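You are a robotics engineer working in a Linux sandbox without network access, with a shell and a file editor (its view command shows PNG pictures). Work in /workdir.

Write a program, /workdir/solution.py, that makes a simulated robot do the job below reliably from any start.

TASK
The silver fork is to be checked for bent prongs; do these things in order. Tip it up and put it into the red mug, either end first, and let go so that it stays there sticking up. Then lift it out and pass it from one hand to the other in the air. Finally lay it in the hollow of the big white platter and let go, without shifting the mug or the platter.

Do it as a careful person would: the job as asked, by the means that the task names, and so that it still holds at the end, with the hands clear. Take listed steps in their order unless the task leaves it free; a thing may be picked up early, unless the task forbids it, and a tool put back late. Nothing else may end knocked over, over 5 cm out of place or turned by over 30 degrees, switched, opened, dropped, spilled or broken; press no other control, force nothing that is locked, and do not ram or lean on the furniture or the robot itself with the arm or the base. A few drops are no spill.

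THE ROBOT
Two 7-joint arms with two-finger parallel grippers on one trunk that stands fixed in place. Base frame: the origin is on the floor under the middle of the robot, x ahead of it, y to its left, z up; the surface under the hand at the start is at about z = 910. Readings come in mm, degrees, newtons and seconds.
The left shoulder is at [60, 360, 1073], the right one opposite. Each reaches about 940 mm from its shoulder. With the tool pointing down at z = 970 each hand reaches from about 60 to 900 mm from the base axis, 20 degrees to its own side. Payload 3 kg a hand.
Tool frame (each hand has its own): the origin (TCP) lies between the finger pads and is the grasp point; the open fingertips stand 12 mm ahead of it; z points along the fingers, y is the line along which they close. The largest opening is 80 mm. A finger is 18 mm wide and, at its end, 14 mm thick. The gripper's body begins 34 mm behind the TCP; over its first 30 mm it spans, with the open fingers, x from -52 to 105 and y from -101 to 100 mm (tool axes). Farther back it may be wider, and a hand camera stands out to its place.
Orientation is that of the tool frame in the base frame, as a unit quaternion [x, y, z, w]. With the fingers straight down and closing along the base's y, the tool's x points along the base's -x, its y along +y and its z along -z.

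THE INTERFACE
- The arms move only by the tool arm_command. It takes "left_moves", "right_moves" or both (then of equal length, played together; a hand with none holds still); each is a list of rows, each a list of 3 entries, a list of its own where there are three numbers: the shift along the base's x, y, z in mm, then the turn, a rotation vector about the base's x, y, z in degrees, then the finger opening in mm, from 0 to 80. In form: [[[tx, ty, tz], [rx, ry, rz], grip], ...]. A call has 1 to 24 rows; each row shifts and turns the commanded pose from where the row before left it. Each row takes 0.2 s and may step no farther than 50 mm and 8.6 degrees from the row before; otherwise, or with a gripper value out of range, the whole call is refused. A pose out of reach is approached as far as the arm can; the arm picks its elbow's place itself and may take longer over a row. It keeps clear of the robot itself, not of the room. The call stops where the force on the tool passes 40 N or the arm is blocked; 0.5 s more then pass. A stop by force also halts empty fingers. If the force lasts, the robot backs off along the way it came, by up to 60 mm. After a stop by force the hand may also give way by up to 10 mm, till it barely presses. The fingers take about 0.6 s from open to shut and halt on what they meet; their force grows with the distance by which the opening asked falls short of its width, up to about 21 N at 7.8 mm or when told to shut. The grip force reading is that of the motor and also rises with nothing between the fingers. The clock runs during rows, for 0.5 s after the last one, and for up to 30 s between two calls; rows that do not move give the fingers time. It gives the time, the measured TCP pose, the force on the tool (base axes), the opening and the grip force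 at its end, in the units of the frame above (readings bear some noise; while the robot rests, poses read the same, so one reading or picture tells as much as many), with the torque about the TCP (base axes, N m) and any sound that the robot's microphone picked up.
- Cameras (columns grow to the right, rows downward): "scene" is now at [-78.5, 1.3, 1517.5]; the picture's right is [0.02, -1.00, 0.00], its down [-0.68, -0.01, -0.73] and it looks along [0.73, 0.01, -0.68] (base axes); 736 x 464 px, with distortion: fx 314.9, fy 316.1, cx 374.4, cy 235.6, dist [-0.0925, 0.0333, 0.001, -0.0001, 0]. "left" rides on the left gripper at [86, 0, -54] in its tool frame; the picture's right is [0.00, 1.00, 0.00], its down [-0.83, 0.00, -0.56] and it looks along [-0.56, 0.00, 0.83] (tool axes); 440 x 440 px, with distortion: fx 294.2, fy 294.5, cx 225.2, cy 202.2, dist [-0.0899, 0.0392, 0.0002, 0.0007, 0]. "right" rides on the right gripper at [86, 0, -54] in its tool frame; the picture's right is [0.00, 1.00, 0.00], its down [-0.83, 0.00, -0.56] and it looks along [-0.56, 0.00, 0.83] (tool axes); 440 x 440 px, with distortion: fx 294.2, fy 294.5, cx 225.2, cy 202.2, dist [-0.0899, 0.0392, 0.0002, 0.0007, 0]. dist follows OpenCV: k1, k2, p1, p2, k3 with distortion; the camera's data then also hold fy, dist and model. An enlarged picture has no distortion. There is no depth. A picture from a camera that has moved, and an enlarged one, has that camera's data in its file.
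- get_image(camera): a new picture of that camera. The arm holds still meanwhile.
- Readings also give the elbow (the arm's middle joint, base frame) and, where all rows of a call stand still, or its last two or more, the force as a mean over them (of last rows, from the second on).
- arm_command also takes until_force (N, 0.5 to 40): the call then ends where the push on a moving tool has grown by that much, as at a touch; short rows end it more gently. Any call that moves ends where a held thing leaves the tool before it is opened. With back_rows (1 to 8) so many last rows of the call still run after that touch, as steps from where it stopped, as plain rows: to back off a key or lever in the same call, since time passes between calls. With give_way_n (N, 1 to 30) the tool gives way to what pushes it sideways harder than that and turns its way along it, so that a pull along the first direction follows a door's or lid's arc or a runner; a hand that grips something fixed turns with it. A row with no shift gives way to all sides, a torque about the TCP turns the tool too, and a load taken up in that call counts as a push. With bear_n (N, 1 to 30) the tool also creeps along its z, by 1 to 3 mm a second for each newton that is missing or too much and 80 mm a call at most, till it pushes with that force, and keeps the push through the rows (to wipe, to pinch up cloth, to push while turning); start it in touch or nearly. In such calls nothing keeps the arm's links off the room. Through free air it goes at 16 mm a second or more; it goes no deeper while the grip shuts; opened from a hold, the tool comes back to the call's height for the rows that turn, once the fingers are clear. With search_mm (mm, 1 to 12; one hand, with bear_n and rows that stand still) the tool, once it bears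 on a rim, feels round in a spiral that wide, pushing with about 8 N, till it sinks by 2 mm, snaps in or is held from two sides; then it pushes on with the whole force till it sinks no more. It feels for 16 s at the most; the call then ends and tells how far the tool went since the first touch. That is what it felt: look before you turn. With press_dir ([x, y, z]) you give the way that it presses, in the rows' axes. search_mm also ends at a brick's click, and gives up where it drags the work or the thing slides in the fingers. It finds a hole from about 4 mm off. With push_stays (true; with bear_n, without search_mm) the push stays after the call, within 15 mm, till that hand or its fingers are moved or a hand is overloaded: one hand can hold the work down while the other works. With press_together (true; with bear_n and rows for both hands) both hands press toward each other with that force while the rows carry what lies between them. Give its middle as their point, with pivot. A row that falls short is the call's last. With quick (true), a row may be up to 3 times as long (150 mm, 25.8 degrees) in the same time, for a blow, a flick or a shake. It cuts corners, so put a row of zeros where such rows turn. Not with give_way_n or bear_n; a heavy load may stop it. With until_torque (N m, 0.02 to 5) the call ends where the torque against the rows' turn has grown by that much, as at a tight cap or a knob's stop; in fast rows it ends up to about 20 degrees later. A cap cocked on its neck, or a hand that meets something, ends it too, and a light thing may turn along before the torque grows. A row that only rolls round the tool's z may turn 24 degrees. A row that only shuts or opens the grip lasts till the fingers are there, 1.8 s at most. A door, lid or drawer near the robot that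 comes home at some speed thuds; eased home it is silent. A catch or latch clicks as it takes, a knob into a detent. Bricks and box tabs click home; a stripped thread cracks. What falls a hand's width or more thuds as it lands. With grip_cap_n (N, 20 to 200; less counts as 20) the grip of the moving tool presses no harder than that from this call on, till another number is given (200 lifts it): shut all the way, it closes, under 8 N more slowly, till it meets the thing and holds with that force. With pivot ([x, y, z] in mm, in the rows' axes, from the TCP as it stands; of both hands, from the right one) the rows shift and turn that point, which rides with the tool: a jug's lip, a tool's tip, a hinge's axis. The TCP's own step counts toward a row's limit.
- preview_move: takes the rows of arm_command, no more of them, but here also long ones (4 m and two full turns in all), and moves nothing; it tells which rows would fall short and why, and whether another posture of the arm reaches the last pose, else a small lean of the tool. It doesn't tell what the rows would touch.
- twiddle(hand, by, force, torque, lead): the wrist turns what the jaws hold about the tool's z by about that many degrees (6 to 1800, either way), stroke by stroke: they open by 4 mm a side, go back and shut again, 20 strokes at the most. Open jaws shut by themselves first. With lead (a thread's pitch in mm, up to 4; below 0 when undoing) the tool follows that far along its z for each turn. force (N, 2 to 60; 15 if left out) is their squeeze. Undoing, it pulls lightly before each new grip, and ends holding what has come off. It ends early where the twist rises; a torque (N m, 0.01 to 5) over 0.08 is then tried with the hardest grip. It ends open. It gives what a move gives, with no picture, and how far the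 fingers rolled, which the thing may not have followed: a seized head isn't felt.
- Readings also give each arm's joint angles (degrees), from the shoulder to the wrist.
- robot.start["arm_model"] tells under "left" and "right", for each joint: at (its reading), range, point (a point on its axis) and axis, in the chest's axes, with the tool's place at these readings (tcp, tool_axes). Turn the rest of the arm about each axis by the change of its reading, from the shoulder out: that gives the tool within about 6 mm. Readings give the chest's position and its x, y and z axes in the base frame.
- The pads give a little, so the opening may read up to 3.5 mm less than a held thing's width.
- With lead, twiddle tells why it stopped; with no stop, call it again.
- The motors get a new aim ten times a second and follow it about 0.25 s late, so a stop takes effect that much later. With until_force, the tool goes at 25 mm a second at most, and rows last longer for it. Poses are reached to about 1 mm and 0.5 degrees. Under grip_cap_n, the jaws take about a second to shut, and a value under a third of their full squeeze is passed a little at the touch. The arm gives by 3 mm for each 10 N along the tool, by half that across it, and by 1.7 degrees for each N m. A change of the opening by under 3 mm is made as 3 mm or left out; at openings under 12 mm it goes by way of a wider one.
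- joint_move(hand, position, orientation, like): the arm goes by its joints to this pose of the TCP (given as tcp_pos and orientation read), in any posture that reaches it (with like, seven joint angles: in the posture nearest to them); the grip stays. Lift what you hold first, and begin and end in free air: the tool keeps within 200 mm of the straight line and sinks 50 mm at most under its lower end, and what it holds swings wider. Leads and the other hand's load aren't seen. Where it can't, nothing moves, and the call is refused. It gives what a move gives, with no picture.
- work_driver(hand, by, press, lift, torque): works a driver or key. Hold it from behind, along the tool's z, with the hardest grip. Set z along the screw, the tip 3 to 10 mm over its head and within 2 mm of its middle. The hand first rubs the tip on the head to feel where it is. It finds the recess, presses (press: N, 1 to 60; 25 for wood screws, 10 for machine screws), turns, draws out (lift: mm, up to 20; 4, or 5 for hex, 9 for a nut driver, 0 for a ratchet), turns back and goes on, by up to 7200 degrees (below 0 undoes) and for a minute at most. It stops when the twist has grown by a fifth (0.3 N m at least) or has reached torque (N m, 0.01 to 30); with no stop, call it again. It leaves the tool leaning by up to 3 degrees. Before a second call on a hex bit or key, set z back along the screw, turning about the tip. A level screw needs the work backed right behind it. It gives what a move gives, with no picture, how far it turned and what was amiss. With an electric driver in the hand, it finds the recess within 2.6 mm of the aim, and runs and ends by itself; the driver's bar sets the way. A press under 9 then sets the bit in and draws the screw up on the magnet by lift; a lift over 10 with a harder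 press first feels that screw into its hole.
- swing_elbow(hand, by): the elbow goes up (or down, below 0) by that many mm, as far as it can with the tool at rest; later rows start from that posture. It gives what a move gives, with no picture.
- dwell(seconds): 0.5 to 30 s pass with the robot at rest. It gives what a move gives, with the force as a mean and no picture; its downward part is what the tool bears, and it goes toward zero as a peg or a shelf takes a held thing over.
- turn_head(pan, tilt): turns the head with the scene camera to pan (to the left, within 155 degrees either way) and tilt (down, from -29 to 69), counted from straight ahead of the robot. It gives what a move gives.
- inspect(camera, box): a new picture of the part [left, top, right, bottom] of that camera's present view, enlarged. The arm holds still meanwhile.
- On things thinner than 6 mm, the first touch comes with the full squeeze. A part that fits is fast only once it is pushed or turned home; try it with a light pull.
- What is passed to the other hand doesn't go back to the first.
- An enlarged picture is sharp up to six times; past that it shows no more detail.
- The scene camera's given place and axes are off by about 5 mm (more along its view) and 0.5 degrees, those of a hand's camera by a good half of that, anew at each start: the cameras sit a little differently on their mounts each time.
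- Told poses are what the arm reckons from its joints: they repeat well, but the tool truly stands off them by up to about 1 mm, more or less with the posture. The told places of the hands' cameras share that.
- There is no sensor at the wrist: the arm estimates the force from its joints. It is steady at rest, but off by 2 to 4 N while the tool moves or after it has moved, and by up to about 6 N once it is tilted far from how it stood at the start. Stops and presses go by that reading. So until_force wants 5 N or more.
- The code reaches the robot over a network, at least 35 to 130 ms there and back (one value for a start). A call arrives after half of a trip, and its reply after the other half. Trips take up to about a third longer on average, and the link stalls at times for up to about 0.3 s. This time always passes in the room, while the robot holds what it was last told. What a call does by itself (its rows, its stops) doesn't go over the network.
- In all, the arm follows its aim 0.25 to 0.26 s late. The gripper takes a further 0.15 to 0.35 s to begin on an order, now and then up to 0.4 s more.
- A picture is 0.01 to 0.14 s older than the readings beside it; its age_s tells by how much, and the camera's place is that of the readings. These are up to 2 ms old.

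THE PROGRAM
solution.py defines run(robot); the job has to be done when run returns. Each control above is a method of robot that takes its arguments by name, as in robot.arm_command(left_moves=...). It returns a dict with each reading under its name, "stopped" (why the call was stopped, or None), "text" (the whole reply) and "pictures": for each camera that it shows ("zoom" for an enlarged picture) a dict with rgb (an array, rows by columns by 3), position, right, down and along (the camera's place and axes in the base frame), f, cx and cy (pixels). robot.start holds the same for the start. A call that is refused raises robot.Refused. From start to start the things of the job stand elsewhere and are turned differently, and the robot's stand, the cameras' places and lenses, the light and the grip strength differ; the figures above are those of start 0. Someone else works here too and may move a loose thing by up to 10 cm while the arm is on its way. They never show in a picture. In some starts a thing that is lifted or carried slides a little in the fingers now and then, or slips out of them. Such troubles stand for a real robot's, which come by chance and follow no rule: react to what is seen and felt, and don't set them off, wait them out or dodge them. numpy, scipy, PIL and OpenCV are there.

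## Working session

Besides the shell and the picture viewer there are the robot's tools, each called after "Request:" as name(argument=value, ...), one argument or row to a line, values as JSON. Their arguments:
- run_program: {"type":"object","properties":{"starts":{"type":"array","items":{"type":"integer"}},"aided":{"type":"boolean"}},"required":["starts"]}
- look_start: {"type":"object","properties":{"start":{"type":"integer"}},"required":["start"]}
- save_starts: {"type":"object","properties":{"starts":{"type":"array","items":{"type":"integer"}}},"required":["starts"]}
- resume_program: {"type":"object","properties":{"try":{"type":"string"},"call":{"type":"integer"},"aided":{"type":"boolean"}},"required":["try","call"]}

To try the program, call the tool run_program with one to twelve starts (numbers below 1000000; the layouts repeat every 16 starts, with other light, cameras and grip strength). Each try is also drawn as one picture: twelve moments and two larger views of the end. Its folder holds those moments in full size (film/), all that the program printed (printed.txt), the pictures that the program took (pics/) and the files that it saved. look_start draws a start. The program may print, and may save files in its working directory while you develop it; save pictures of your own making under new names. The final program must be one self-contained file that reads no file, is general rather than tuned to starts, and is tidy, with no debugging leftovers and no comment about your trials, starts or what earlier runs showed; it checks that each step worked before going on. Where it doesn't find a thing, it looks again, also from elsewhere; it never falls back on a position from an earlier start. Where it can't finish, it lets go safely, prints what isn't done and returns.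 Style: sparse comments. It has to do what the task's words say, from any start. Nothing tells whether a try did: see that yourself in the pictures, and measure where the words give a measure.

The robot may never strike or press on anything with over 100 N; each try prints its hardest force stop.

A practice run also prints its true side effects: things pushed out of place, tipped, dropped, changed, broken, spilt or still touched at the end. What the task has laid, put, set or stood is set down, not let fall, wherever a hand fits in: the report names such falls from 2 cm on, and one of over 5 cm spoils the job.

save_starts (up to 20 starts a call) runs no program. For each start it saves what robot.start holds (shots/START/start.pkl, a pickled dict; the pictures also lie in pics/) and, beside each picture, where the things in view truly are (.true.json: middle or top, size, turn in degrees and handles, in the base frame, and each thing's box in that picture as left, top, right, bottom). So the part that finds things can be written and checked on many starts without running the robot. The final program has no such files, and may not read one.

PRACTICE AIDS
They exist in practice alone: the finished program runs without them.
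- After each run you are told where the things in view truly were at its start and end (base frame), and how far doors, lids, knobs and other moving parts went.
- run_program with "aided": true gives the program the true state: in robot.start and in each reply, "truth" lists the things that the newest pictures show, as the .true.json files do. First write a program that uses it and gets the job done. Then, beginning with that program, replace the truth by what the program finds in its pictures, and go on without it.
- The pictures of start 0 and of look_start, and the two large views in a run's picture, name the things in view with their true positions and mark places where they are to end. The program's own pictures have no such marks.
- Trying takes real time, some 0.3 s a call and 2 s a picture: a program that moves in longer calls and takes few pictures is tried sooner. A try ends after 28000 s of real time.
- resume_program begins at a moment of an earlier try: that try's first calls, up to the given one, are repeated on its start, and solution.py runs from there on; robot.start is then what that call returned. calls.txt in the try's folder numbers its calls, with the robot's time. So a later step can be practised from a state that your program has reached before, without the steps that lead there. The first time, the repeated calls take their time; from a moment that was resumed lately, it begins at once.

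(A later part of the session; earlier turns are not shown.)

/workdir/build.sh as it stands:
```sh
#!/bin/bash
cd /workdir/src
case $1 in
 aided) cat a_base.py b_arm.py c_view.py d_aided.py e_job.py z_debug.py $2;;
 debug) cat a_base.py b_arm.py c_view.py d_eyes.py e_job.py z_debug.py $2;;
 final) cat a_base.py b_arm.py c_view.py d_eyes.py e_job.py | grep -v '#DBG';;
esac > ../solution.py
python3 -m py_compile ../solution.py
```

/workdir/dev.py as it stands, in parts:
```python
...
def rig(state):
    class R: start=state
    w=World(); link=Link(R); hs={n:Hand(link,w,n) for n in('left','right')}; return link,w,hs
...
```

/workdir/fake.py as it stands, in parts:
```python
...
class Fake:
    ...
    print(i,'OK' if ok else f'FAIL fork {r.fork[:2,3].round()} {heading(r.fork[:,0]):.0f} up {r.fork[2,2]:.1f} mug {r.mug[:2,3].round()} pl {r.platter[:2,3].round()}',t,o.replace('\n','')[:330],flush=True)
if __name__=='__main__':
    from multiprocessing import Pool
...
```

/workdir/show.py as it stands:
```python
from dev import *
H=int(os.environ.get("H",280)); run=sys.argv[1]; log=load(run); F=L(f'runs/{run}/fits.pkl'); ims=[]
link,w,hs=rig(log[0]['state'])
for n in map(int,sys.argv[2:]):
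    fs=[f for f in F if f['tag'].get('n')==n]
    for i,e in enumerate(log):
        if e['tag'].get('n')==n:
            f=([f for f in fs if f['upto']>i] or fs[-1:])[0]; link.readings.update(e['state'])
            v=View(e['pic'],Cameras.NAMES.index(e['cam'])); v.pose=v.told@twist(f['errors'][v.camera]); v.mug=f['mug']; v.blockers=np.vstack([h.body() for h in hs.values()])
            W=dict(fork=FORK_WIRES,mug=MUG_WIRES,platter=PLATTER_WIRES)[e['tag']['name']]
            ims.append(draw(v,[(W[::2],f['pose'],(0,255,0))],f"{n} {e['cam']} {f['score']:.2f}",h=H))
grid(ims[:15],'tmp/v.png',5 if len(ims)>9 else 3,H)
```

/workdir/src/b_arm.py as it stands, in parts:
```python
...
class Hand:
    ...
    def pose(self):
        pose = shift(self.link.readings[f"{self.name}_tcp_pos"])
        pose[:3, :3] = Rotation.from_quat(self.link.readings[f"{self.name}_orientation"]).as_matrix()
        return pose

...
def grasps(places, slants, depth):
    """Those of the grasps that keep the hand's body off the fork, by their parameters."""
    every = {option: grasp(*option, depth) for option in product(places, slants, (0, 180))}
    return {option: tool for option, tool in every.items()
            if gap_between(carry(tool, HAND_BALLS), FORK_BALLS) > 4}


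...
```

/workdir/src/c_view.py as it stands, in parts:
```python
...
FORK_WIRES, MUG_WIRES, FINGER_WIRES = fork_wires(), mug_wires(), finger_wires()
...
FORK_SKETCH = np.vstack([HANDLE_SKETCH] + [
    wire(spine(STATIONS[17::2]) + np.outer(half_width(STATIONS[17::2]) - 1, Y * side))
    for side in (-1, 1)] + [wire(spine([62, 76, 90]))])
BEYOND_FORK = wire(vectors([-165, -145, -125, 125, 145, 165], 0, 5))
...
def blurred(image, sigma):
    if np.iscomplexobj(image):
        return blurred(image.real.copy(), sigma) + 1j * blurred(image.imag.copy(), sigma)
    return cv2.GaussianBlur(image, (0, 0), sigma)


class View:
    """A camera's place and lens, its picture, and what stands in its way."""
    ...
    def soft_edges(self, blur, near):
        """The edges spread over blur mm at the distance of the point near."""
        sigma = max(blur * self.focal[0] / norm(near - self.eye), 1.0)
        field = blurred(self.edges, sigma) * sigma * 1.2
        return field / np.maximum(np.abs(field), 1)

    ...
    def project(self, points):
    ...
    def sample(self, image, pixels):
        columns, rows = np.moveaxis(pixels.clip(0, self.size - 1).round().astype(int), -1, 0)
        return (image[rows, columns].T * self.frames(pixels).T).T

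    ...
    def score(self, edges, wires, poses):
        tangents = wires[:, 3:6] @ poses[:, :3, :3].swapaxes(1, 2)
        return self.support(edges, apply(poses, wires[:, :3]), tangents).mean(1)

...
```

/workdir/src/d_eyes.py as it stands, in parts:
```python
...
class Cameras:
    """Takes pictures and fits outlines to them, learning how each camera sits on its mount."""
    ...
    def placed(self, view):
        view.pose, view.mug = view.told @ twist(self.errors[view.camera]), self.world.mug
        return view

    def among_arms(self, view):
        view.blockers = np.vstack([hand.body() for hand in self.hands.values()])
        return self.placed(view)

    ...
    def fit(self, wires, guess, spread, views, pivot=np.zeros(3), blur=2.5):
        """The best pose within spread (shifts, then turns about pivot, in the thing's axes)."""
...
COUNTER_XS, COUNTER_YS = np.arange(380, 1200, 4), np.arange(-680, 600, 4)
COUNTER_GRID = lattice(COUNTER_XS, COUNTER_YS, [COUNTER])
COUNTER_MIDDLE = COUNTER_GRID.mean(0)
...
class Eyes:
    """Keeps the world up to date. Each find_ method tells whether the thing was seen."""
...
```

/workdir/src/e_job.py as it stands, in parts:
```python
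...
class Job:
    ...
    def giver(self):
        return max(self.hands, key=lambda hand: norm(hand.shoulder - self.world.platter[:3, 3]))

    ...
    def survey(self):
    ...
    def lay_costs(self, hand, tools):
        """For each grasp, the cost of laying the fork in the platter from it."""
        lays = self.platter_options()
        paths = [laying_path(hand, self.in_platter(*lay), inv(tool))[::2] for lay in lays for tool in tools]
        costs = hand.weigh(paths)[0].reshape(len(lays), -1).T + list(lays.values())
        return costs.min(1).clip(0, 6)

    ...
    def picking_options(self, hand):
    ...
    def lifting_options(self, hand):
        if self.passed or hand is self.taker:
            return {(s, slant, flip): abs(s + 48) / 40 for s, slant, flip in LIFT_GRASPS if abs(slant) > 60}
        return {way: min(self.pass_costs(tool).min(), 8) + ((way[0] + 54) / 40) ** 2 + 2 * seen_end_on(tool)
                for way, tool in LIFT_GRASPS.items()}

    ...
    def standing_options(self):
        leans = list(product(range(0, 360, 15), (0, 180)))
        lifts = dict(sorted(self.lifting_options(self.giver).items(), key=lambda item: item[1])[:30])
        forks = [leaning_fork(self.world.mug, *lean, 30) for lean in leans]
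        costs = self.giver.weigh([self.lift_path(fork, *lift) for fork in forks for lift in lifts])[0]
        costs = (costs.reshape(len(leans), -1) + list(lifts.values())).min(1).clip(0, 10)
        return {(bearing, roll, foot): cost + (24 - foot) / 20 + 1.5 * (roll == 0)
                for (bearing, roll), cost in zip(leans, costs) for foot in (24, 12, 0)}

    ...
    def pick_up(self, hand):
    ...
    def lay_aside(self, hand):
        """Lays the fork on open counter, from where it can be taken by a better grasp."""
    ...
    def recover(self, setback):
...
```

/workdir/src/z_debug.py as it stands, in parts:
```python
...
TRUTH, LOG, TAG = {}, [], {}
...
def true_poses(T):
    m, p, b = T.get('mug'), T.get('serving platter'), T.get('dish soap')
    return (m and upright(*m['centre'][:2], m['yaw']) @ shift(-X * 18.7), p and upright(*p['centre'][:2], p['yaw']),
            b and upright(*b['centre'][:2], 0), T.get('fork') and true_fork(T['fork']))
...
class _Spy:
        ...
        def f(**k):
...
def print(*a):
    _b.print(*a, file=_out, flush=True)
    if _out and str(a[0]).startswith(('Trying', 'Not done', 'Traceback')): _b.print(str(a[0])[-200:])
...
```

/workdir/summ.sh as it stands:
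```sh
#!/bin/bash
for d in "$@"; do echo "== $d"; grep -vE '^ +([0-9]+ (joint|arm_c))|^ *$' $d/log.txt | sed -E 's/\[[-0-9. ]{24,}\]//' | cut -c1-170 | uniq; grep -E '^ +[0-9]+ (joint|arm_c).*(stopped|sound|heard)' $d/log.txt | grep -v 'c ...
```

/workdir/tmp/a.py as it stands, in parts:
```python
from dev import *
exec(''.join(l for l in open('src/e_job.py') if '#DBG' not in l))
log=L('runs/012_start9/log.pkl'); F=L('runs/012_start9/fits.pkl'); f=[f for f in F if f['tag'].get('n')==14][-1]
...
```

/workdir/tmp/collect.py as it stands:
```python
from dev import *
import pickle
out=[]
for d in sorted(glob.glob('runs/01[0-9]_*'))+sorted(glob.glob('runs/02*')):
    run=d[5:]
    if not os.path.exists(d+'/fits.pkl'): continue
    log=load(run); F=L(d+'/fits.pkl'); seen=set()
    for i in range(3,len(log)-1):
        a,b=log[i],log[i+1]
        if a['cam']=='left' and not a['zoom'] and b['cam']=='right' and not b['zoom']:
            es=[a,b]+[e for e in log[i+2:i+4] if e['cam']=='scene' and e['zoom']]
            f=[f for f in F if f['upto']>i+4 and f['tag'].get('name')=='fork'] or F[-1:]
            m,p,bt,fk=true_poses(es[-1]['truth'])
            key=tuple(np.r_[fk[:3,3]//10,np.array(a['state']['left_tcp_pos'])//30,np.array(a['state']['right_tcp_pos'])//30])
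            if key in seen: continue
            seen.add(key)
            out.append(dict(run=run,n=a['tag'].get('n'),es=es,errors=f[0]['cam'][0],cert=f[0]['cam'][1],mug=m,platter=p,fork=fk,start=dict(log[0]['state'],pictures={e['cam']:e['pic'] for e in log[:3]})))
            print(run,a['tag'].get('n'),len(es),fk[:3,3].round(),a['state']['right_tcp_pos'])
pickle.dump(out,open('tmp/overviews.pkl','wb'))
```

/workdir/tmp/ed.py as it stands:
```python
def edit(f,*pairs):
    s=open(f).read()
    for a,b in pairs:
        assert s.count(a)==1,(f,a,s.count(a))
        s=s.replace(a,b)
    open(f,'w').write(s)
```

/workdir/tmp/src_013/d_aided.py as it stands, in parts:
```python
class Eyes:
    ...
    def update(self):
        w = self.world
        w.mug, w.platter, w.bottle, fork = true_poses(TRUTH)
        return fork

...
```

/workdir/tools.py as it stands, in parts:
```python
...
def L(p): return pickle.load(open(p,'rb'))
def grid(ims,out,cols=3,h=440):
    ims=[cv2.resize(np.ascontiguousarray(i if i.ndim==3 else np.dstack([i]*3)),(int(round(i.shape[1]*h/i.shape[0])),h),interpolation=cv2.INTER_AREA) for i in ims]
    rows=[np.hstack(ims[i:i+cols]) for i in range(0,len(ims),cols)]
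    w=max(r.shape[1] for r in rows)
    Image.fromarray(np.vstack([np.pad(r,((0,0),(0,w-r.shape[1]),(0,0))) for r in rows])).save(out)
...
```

```bash
cd /workdir && awk '/PLAN left take/{f=1} f' runs/014_start12/log.txt | sed -E 's/\[[-0-9, ]{24,}\] F/F/' | cut -c1-170 | head -24; grep -E 'fit 7 |go right pick' runs/014_start14/log.txt
```

```text
PLAN left take the fork [-24, 90, 180]
   fit 21 fork right OK 0.73 [ 641.   -2. 1057.] 110 err [-1, 0, -2, -4, 1, 0] moved 2
   91 arm_c left t 137.8 [641.1, -2.4, 1109.3] F [0.9, 0.4, 2.3] w 31.6 | fork [639.0, 3.0, 1068.0] 110.0 25 
   fit 22 fork right OK 0.72 [ 641.   -2. 1057.] 110 err [0, 1, -1, 3, 0, 0] moved 2
   95 arm_c left t 140.7 [646.0, -17.9, 1079.4] F [1.9, 0.6, 1.4] w 31.6 | fork [639.0, 3.0, 1068.0] 110.0 25 
   96 arm_c left t 143.1 [646.2, -17.7, 1079.4] F [2.7, 1.0, 1.6] w 7.8 | fork [639.0, 3.0, 1068.0] 110.0 25 
   97 arm_c right t 144.9 [662.0, -60.5, 1091.2] F [0.2, -2.7, 0.4] w 32.2 | fork [639.0, 3.0, 1068.0] 110.0 26 
   98 arm_c right t 147.5 [692.7, -145.7, 1133.6] F [0.3, -0.7, -2.1] w 32.2 | fork [639.0, 3.0, 1068.0] 110.0 26 
   99 arm_c left t 148.7 [646.1, -17.8, 1079.3] F [1.4, 0.7, 1.2] w 7.8 | fork [639.0, 3.0, 1068.0] 110.0 26 
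   fit 23 fork left OK 0.72 [ 640.   -2. 1058.] 110 err [0, -1, 0, -7, 1, 0] moved 2
   go right get out of the way 0.12 [9, -32, -5, 133, 16, 63, -52]
   103 joint right t 152.1 [600.2, -213.1, 1194.1] F [0.8, -1.4, -0.5] w 32.2 | fork [639.0, 3.0, 1068.0] 110.0 26 
   104 joint right t 154.2 [492.9, -291.4, 1225.3] F [1.1, -0.4, 0.2] w 32.2 | fork [639.0, 3.0, 1068.0] 110.0 26 
   go left lay the fork aside 0.18 [13, 9, 2, 118, -2, 53, -75]
   105 joint left t 158.9 [615.3, 220.4, 996.6] F [1.8, -0.1, 0.1] w 7.8 | fork [615.0, 245.0, 996.0] 90.0 1 
PLAN left lay the fork aside [640.0, 240.0, 90.0]
   fit 24 fork left OK 0.69 [615. 244. 985.] 90 err [-1, -1, 0, 0, 0, 0] moved 1
   109 arm_c left t 162.2 [640.6, 217.4, 942.1] F [1.0, 0.0, 0.5] w 7.8 | fork [641.0, 242.0, 941.0] 90.0 1 
   fit 25 fork left OK 0.65 [641. 242. 930.] 90 err [0, 0, 0, 0, 0, 0] moved 1
   113 arm_c left t 164.3 [639.4, 214.6, 934.7] F [2.2, 0.8, 0.3] w 7.8 | fork [639.0, 239.0, 934.0] 90.0 1 
   114 arm_c left t 167.2 [640.0, 215.2, 922.9] F [2.9, 0.0, 1.2] w 7.8 | fork [640.0, 240.0, 923.0] 90.0 2 stopped in row 12 (left hand): the force on the tool changed b
   115 arm_c left t 168.2 [639.8, 215.2, 924.4] F [2.6, -0.4, 0.0] w 7.8 | fork [640.0, 240.0, 924.0] 90.0 2 
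   116 arm_c left t 170.0 [639.8, 215.0, 924.4] F [2.6, -0.1, 0.3] w 31.8 | fork [640.0, 240.0, 923.0] 90.0 2 
   117 arm_c left t 172.4 [616.4, 222.1, 997.0] F [1.1, -0.7, 0.7] w 31.8 | fork [640.0, 240.0, 923.0] 90.0 2 
   go right pick up the fork 0.89 [31, 40, 2, 67, -21, 89, -51]
   fit 7 fork  REJECT 0.08 [684. -96. 908.] -93 err [-36, -46, -2, 0, 0, -12] moved 2
   fit 7 fork  OK 0.66 [ 735. -128.  907.] -83 err [4, 0, -3, -1, -1, -1] moved 77
   go right pick up the fork 0.97 [29, 42, -1, 64, -22, 84, -65]
```

```bash
cd /workdir && grep -E '   go ' runs/014_start12/log.txt | grep -v 'get out'; cat > tmp/t12.py <<'E'
from fake import *
for i in (12,1):
    r=Fake(i); job=Job(r); job.survey(); 
    T=grasps((-72,-56,-40,-24,-8),(35,42,52,62,76,90,116,128,138),3)
    c=job.lay_costs(job.taker,T.values())
    print(i,[(k,round(x,1)) for k,x in zip(T,c.tolist()) if x<6])
    print([(k,round(float(x),1)) for k,x in job.lifting_options(job.giver).items() if x<6])
E
./py tmp/t12.py
```

```text
   go right pick up the fork 0.22 [9, -5, 0, 142, -48, 14, -119]
   go right stand the fork in the mug 5.66 [-16, 24, 8, 96, 99, 71, -122]
   go right lift the fork out 6.7 [-7, 18, 1, 97, 46, 53, -78]
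   go right hold the fork out 6.76 [8, 27, 4, 90, 63, 85, 56]
   go left take the fork 6.6 [15, 10, 14, 101, 18, 52, -51]
   go left lay the fork aside 0.18 [13, 9, 2, 118, -2, 53, -75]
   go left pick up the fork 1.42 [33, 20, -9, 99, -29, 78, -55]
   go left lay the fork in the platter 1.3 [21, 49, -4, 65, -13, 34, -153]
   go left get out of the way 0.1 [9, -32, -5, 133, 16, 63, -52]
   go right get out of the way 0.08 [9, -32, -5, 133, 16, 63, -52]
12 [((-72, 62, 0), 1.8), ((-72, 62, 180), 1.4), ((-72, 76, 0), 3.1), ((-72, 76, 180), 3.2), ((-56, 62, 0), 3.0), ((-56, 62, 180), 1.6), ((-40, 52, 180), 1.6), ((-40, 62, 180), 2.6), ((-24, 52, 180), 1.8), ((-8, 52, 180), 3.1)]
[((-72, -110, 180), 3.2), ((-72, -90, 0), 3.3), ((-72, -90, 180), 3.3), ((-72, -75, 0), 3.2), ((-72, -75, 180), 3.2), ((-72, -55, 0), 3.1), ((-72, -55, 180), 5.1), ((-72, -38, 0), 3.0), ((-72, -38, 180), 5.0), ((-72, -20, 0), 3.0), ((-62, -110, 180), 2.9), ((-62, -90, 0), 3.0), ((-62, -90, 180), 3.0), ((-62, -75, 0), 3.0), ((-62, -75, 180), 3.0), ((-62, -55, 0), 3.0), ((-62, -55, 180), 5.0), ((-62, -38, 0), 2.9), ((-62, -38, 180), 4.9), ((-48, -110, 180), 4.5), ((-48, -90, 0), 4.6), ((-48, -90, 180), 4.6), ((-48, -75, 0), 4.6), ((-48, -75, 180), 4.6), ((-48, -55, 0), 4.6), ((-34, -110, 180), 3.0), ((-34, -90, 0), 2.9), ((-34, -90, 180), 2.9), ((-34, -75, 0), 3.2), ((-34, -75, 180), 3.2)]
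   go left get out of the way 0.08 [9, -32, -5, 133, 16, 63, -52]
   go right get out of the way 0.08 [10, -32, -6, 133, 16, 63, -52]
1 [((-72, 52, 180), 1.6), ((-72, 62, 0), 1.8), ((-72, 62, 180), 1.1), ((-72, 76, 0), 2.0), ((-72, 76, 180), 1.8), ((-56, 52, 180), 1.1), ((-56, 62, 0), 3.0), ((-56, 62, 180), 1.3), ((-40, 52, 180), 1.1), ((-40, 62, 180), 1.5), ((-24, 52, 180), 1.4), ((-24, 62, 180), 2.5), ((-8, 52, 180), 2.4)]
[((-72, -110, 180), 2.8), ((-72, -90, 0), 2.9), ((-72, -90, 180), 2.9), ((-72, -75, 0), 2.9), ((-72, -75, 180), 2.9), ((-72, -55, 0), 2.7), ((-72, -55, 180), 4.7), ((-72, -38, 0), 2.6), ((-72, -38, 180), 4.6), ((-72, -20, 0), 2.7), ((-72, -20, 180), 5.2), ((-72, 0, 0), 3.8), ((-62, -110, 180), 2.5), ((-62, -90, 0), 2.6), ((-62, -90, 180), 2.6), ((-62, -75, 0), 2.6), ((-62, -75, 180), 2.6), ((-62, -55, 0), 2.6), ((-62, -55, 180), 4.6), ((-62, -38, 0), 2.5), ((-62, -38, 180), 4.5), ((-48, -110, 180), 3.8), ((-48, -90, 0), 3.9), ((-48, -90, 180), 3.9), ((-48, -75, 0), 3.9), ((-48, -75, 180), 3.9), ((-48, -55, 0), 3.9), ((-48, -55, 180), 5.9), ((-34, -110, 180), 2.7), ((-34, -90, 0), 2.7), ((-34, -90, 180), 2.7), ((-34, -75, 0), 2.9), ((-34, -75, 180), 2.9)]
```

```bash
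cd /workdir && ./py - <<'E'
from tmp.ed import edit
edit('src/e_job.py',("costs = (costs.reshape(len(leans), -1) + list(lifts.values())).min(1).clip(0, 10)",
"costs = np.sort(costs.reshape(len(leans), -1) + list(lifts.values()))[:, :3].clip(0, 10) @ [0.6, 0.3, 0.1]"))
E
cat > src/t_skew.py <<'E'
def _run(robot):
    job = Job(robot); job.survey(); every = job.picking_options
    for s, slant, sk in ((-42,55,20),(-42,55,40),(-42,90,40),(-42,65,60),(6,65,20),(50,75,0),(-80,55,0)):
        job.picking_options = lambda h: {k: v for k, v in every(h).items() if k[:2] == (s, slant) and abs(k[3]) == sk}
        try:
            if not job.picking_options(job.giver): print('skip', s, slant, sk); continue
            job.pick_up(job.giver)
            if job.holder:
                t = inv(job.giver.pose) @ true_poses(TRUTH)[3]
                print('RESULT', s, slant, sk, 'true s', inv(t)[0, 3].round(), 'skew', np.degrees(t[1, 0]).round(), 'roll', np.degrees(t[1, 2]).round(), 'w', job.giver.width)
                job.lay_aside(job.giver)
        except Setback as e:
            job.recover(e); job.survey()
            if job.holder: job.lay_aside(job.giver)
E
./build.sh debug t_skew.py
```

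```text
(no output)
```

Request:
run_program(
  starts=[4],
  aided=true,
)

```text
start 4: the program ran to its end; ended at 323 s after 212 calls; force stops 0; side effects: none; picture: runs/015_start4/film.png
truly, at the start (base frame, mm): fork middle [629.0, -174.0, 921.0], turned 123.0 degrees; mug top [888.0, -175.0, 917.0], turned -48.0 degrees; serving platter middle [948.0, 225.0, 924.0], turned -1.0 degrees
truly, at the end (base frame, mm): fork middle [701.0, -309.0, 923.0], turned 106.0 degrees; mug top [888.0, -175.0, 917.0], turned -48.0 degrees; serving platter middle [948.0, 225.0, 924.0], turned -1.0 degrees
truly, parts that move: top sink unit drawer slides from 0 (shut) to 475 (open) mm: 0 at the start, 0 to 0 on the way, 0 at the end; second sink unit drawer slides from 0 (shut) to 475 (open) mm: 0 at the start, 0 to 0 on the way, 0 at the end
Trying again: the right hand missed the fork.
; job.survey()
                    ~~~~~~~~~~^^
  File "solution.py", line 1192, in survey
    raise Setback(f"the {missing} is nowhere to be seen")
<run_path>.Setback: the fork is nowhere to be seen
```

```bash
cd /workdir && ./summ.sh runs/015_start4 | grep -vE 'mug  OK|^   go '
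```

```text
== runs/015_start4
   fit None None  OK 0.72 [ 574.  201. 1168.] 180  
   fit None None  OK 0.73 [ 478. -284. 1190.] -180  
   fit 2 platter  OK 0.77 [948. 225. 910.] 178 err [0, 0, 0, 0, 0, -1] 
   rough [([629, -174, 909], 64), ([748, 334, 906], 40), ([1187, -11, 924], 38), ([1185, -11, 924], 37), ([1184, -316, 921], 36), ([1188, -310, 907], 35)]
   rough [([885, -196, 1003], 10)]
   fit 3 fork  OK 0.76 [ 629. -174.  909.] 123 err [0, 0, -1, 0, 0, 0] 
PLAN right pick up the fork [-42, 55, 180, 20]
   fit 5 fork  OK 0.76 [ 628. -174.  909.] 123 err [1, 1, -1, 0, 0, 0] moved 1
   fit 7 fork  OK 0.72 [ 628. -174.  909.] 123 err [1, 1, -1, 1, 0, 0] moved 1
   fit 8 fork right OK 0.73 [ 615. -185. 1001.] 145 err [1, 0, -1, -1, 0, 0] moved 22
RESULT -42 55 20 true s -45.0 skew -2.0 roll 7.0 w 8.4
PLAN right lay the fork aside [680.0, -320.0, 90.0]
   fit 9 fork right OK 0.6 [ 652. -320.  985.] 92 err [0, 3, -1, 13, 0, 0] moved 4
   fit 10 fork right OK 0.6 [ 678. -319.  930.] 92 err [1, 3, -1, 12, 0, 0] moved 4
PLAN right pick up the fork [-42, 55, 180, 40]
   fit 12 fork  OK 0.7 [ 676. -322.  910.] 91 err [0, 2, 0, 2, 0, -1] moved 3
   fit 14 fork  OK 0.69 [ 677. -322.  909.] 91 err [0, 1, -1, 1, 1, -1] moved 1
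   fit 15 fork right OK 0.63 [ 649. -332. 1008.] 132 err [1, 1, -1, 2, 0, 0] moved 2
RESULT -42 55 40 true s -42.0 skew -0.0 roll -0.0 w 8.7
PLAN right lay the fork aside [680.0, -320.0, 90.0]
   fit 16 fork right OK 0.63 [ 654. -320.  984.] 91 err [1, 1, -2, 1, 0, 0] moved 1
   fit 17 fork right OK 0.64 [ 679. -320.  930.] 90 err [0, 1, -1, 0, 0, 0] moved 1
PLAN right pick up the fork [-42, 90, 180, 40]
   fit 19 fork  OK 0.7 [ 680. -321.  909.] 90 err [0, 1, -1, -1, 0, 0] moved 2
   fit 21 fork  OK 0.69 [ 680. -321.  909.] 90 err [0, 1, -1, -2, 1, 0] moved 0
   fit 22 fork right OK 0.61 [ 653. -333. 1006.] 130 err [0, 0, -1, 1, 0, 0] moved 2
RESULT -42 90 40 true s -39.0 skew -0.0 roll 0.0 w 9.0
PLAN right lay the fork aside [680.0, -320.0, 135.0]
   fit 23 fork right OK 0.6 [ 656. -321.  985.] 135 err [0, 1, -1, 2, 0, 0] moved 2
   fit 24 fork right OK 0.65 [ 679. -320.  929.] 135 err [1, 1, -1, 2, 0, 0] moved 1
PLAN right pick up the fork [-42, 65, 180, -60]
   fit 26 fork  OK 0.68 [ 680. -320.  911.] 135 err [1, 0, -1, 3, 1, 0] moved 6
   fit 28 fork  OK 0.65 [ 680. -320.  911.] 135 err [1, 1, -1, 3, 0, 0] moved 1
   !! MOVED tea towel [878.0, -393.0, 913.0] [865.0, -391.0, 913.0] None None call 133 arm_command
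Trying again: the right hand missed the fork.
   fit 30 platter  OK 0.78 [946. 224. 910.] 178 err [-2, -1, 0, 0, 0, -1] 
   fit 31 fork  REJECT 0.11 [ 690. -322.  913.] 132 err [-9, 14, 2, 4, 0, 26] moved 14
   rough [([698, -393, 925], 44), ([745, 334, 907], 40), ([846, 334, 922], 36), ([1187, -1, 922], 36), ([1182, -310, 908], 35), ([1182, 0, 923], 35)]
   rough [([863, -208, 988], 11)]
   fit 31 fork  REJECT 0.43 [ 702. -393.  924.] 90 err [-81, 22, 10, 178, -25, 7] moved 112
   fit 33 platter  OK 0.79 [946. 224. 910.] 178 err [-2, -1, 0, 0, 0, -1] 
   fit 34 fork  REJECT 0.12 [ 685. -319.  912.] 129 err [-5, 18, 0, 3, 1, 22] moved 15
   rough [([758, 339, 909], 38), ([1130, -206, 923], 36), ([703, -396, 924], 36), ([1183, 14, 924], 35), ([1184, -319, 924], 35), ([1181, -8, 909], 35)]
   rough [([906, -163, 1003], 7)]
   fit 34 fork  REJECT 0.36 [ 704. -395.  924.] 88 err [-84, 21, 10, -176, 28, -9] moved 115
   fit 36 platter  OK 0.82 [946. 224. 910.] 178 err [-2, -1, 0, 0, -1, -1] 
   fit 37 fork  REJECT 0.13 [ 688. -325.  913.] 128 err [-12, 17, 1, 4, 1, 22] moved 17
   rough [([748, 334, 909], 47), ([700, -400, 925], 46), ([478, -86, 910], 38), ([1185, -314, 924], 37), ([1184, -15, 924], 37), ([1182, -9, 924], 36)]
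   rough [([931, -155, 1000], 13)]
   fit 37 fork  REJECT 0.49 [ 702. -413.  925.] 93 err [-100, 28, 10, -178, 21, -12] moved 128
Traceback (most recent call last):
  File "solution.py", line 1603, in _run
    job.pick_up(job.giver)
    ~~~~~~~~~~~^^^^^^^^^^^
  File "solution.py", line 1351, in pick_up
    self.close_on_fork(hand, self.world.fork)
    ~~~~~~~~~~~~~~~~~~^^^^^^^^^^^^^^^^^^^^^^^
  File "solution.py", line 1235, in close_on_fork
    raise Setback(f"the {hand.name} hand missed the fork")
<run_path>.Setback: the right hand missed the fork
During handling of the above exception, another exception occurred:
Traceback (most recent call last):
  File "solution.py", line 1593, in run
    try: _run(_Spy(robot))
         ~~~~^^^^^^^^^^^^^
  File "solution.py", line 1609, in _run
    job.recover(e); job.survey()
                    ~~~~~~~~~~^^
  File "solution.py", line 1192, in survey
    raise Setback(f"the {missing} is nowhere to be seen")
<run_path>.Setback: the fork is nowhere to be seen
cpu 181 pics 147
```

```bash
cd /workdir && H=330 ./py show.py 015_start4 28 31
```

```text
(no output)
```

View /workdir/tmp/v.png

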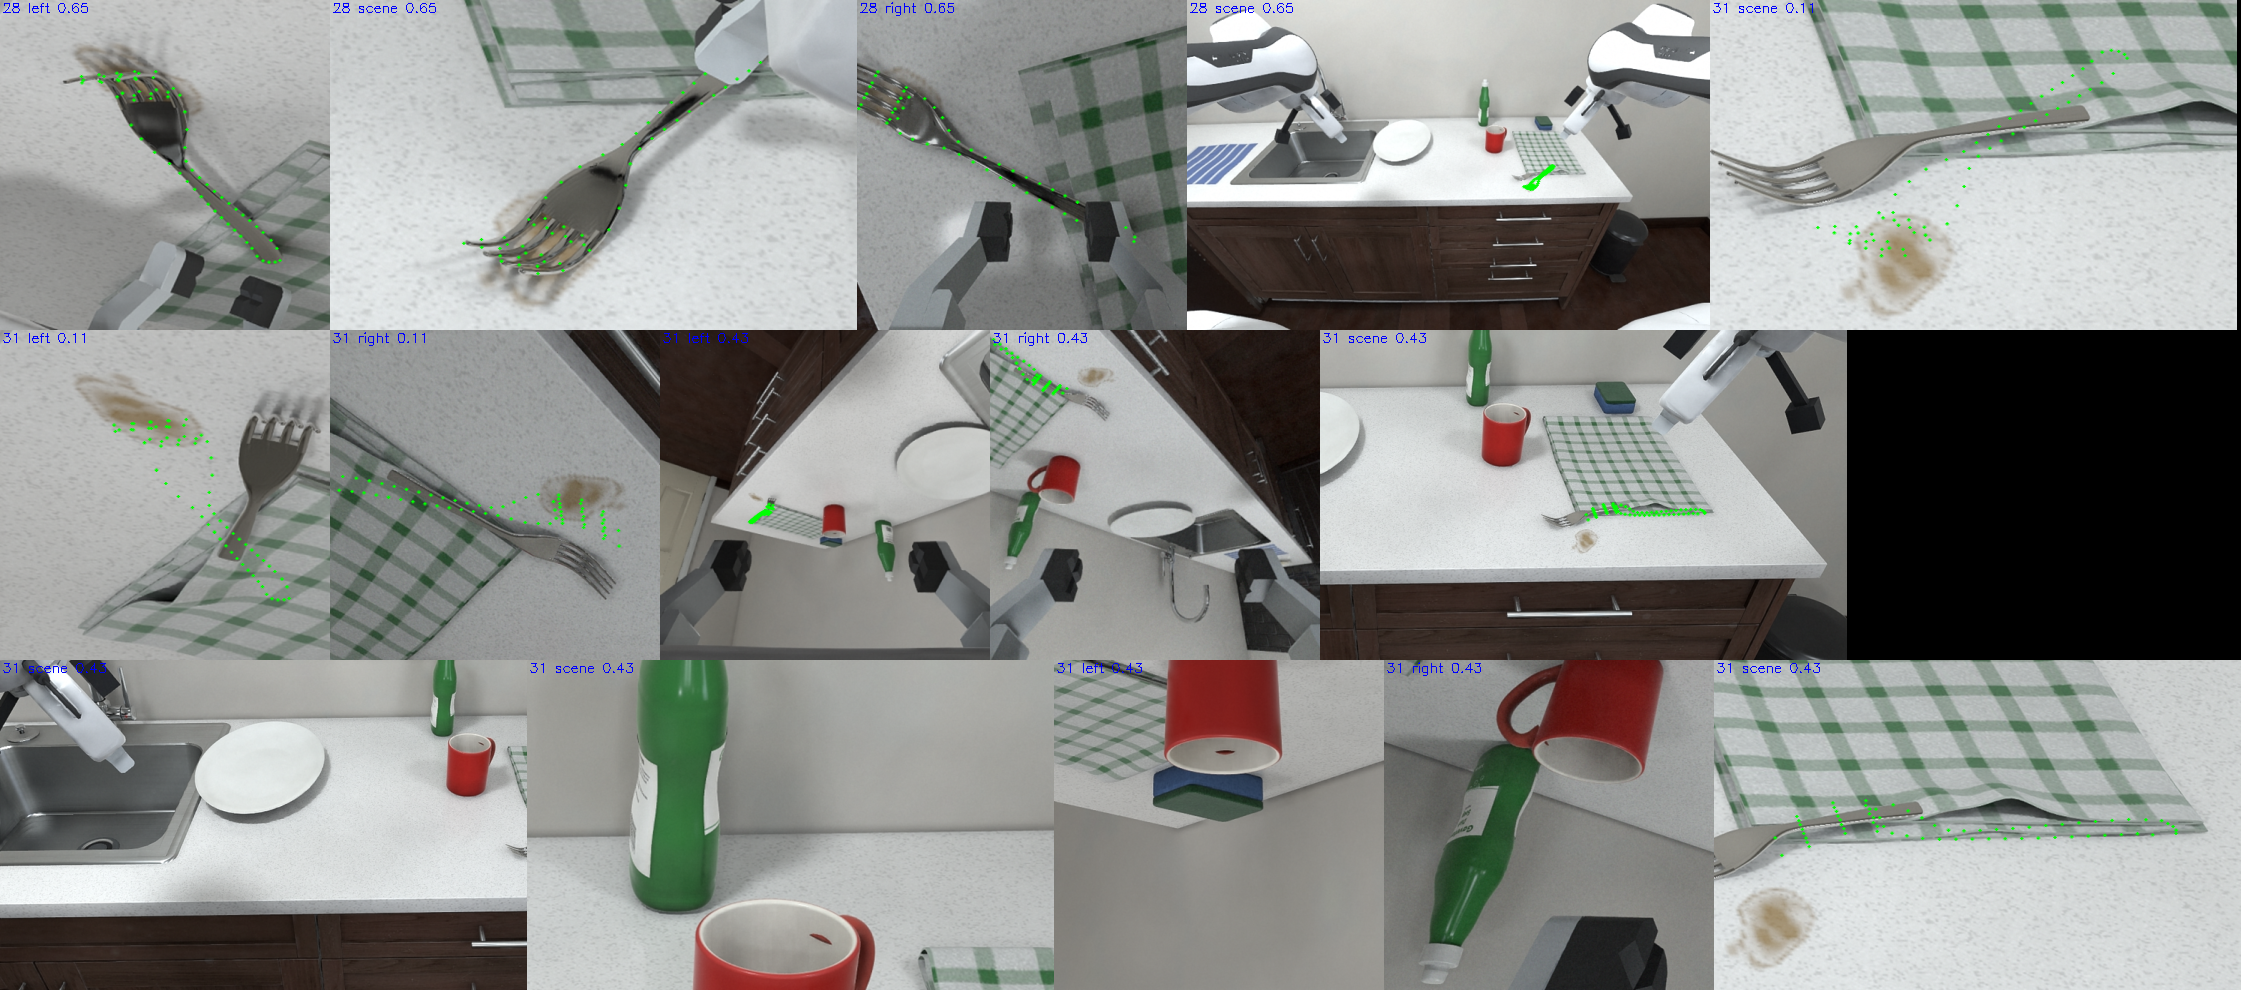

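```bash
cd /workdir && ./py tmp/collect.py | tail -32 | grep -E '015|start14' ; cat > tmp/s2.py <<'E'
from dev import *
O=L('tmp/overviews.pkl')
def setup(o):
    link,w,hs=rig(o['start']); cams=Cameras(link,w,list(hs.values())); cams.errors,cams.certainty=o['errors'],o['cert']
    w.mug,w.platter=o['mug'],o['platter']; vs=[]
    for e in o['es']:
        link.readings.update(e['state']); vs.append(cams.among_arms(View(e['pic'],Cameras.NAMES.index(e['cam']))))
    return w,cams,vs
if __name__=='__main__':
  for o in O[-3:]:
    w,c,vs=setup(o); f=c.fit(FORK_WIRES,o['fork'],Eyes.LYING,vs); P=f.pose[None]; [c.placed(v) for v in vs]
    print(o['run'],o['n'],round(f.score,2),f.pose[:3,3].round(),[ (round(v.score(v.soft_edges(2.5,COUNTER_MIDDLE),FORK_SKETCH,P)[0],2),round(v.score(v.soft_edges(7.5,COUNTER_MIDDLE),BEYOND_FORK,P)[0],2)) for v in vs],[v.size for v in vs])
  ims=[]
  for o in O:
    if o['n']==1 and len(o['es'])==4:
        w,c,vs=setup(o); rgb=np.max([v.sample(blurred(v.rgb,5),v.project(COUNTER_GRID)) for v in vs[2:]],0)+1
        b=rgb.min(1); bright=b>0.45*np.percentile(b,65); g=rgb[:,1]/rgb[:,0]; g/=np.median(g[bright])
        im=np.stack([bright*120,(g-1).clip(0,.1)*2550,(g>1.03)*255],-1).reshape(-1,len(COUNTER_YS),3)[::-1,::-1]; ims.append(im.astype(np.uint8))
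  grid(ims,'tmp/v.png',5,205)
E
./py tmp/s2.py
```

```text
014_start14 1 4 [683. -96. 910.] [493.1, -291.7, 1225.3]
014_start14 6 4 [ 734. -125.  910.] [685.2, -54.4, 955.1]
014_start14 8 4 [ 734. -125.  910.] [729.9, -86.8, 1024.6]
014_start14 10 4 [ 734. -125.  910.] [727.8, -84.1, 955.1]
015_start4 1 4 [ 629. -174.  910.] [493.2, -291.5, 1225.2]
015_start4 31 4 [ 701. -309.  912.] [493.1, -291.7, 1225.4]
015_start4 34 4 [ 701. -309.  912.] [620.7, -329.1, 1270.0]
015_start4 37 4 [ 701. -309.  912.] [483.6, -239.9, 1272.6]
015_start4 31 0.5 [ 699. -311.  913.] [(np.float64(0.29), np.float64(-0.34)), (np.float64(0.45), np.float64(0.04)), (np.float64(0.74), np.float64(0.24)), (np.float64(0.22), np.float64(0.05))] [array([440, 440]), array([440, 440]), array([736, 461]), array([736, 461])]
015_start4 34 0.52 [ 700. -310.  913.] [(np.float64(0.34), np.float64(0.27)), (np.float64(0.6), np.float64(-0.11)), (np.float64(0.73), np.float64(0.24)), (np.float64(0.33), np.float64(0.04))] [array([440, 440]), array([440, 440]), array([736, 461]), array([736, 461])]
015_start4 37 0.47 [ 699. -311.  913.] [(np.float64(0.0), np.float64(0.01)), (np.float64(0.35), np.float64(0.13)), (np.float64(0.67), np.float64(0.29)), (np.float64(0.11), np.float64(0.06))] [array([440, 440]), array([440, 440]), array([736, 461]), array([736, 461])]
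```

View /workdir/tmp/v.png

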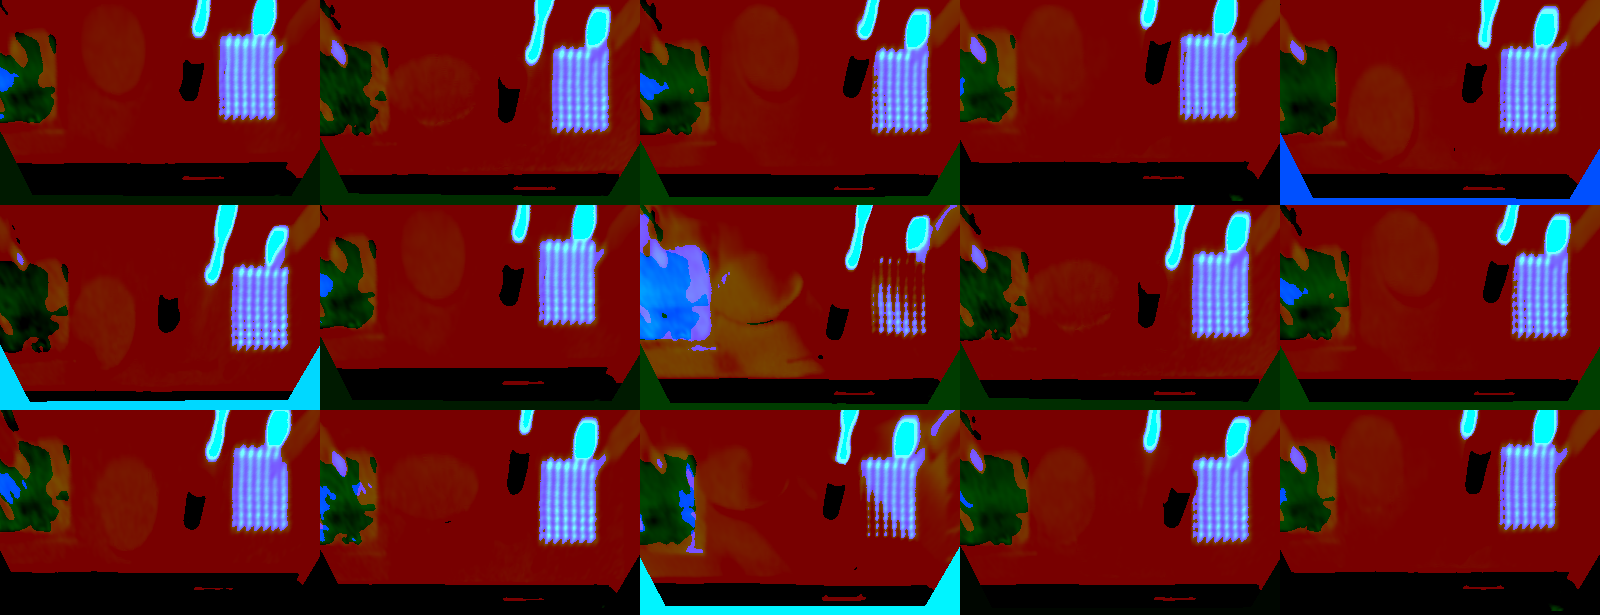

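```bash
cd /workdir && cat > tmp/s3.py <<'E'
from tmp.s2 import *
ims=[]
for o in O:
    if o['n']==1 and len(o['es'])==4 or o['run']=='015_start4':
        w,c,vs=setup(o); rgb=np.max([v.sample(blurred(v.rgb,1.5),v.project(COUNTER_GRID)) for v in vs[2:]],0).reshape(-1,len(COUNTER_YS),3)
        g=np.log(rgb+25)@[-1,2,-1]; k=ndimage.grey_closing(g,11)-ndimage.grey_opening(g,11)
        m=ndimage.binary_opening(k>0.07,np.ones((15,15)))
        im=np.stack([rgb[...,0]*.6,k.clip(0,.2)*1270,m*255],-1)[::-1,::-1]; ims.append(im.astype(np.uint8))
grid(ims,'tmp/v.png',6,205)
E
./py tmp/s3.py
```

```text
(no output)
```

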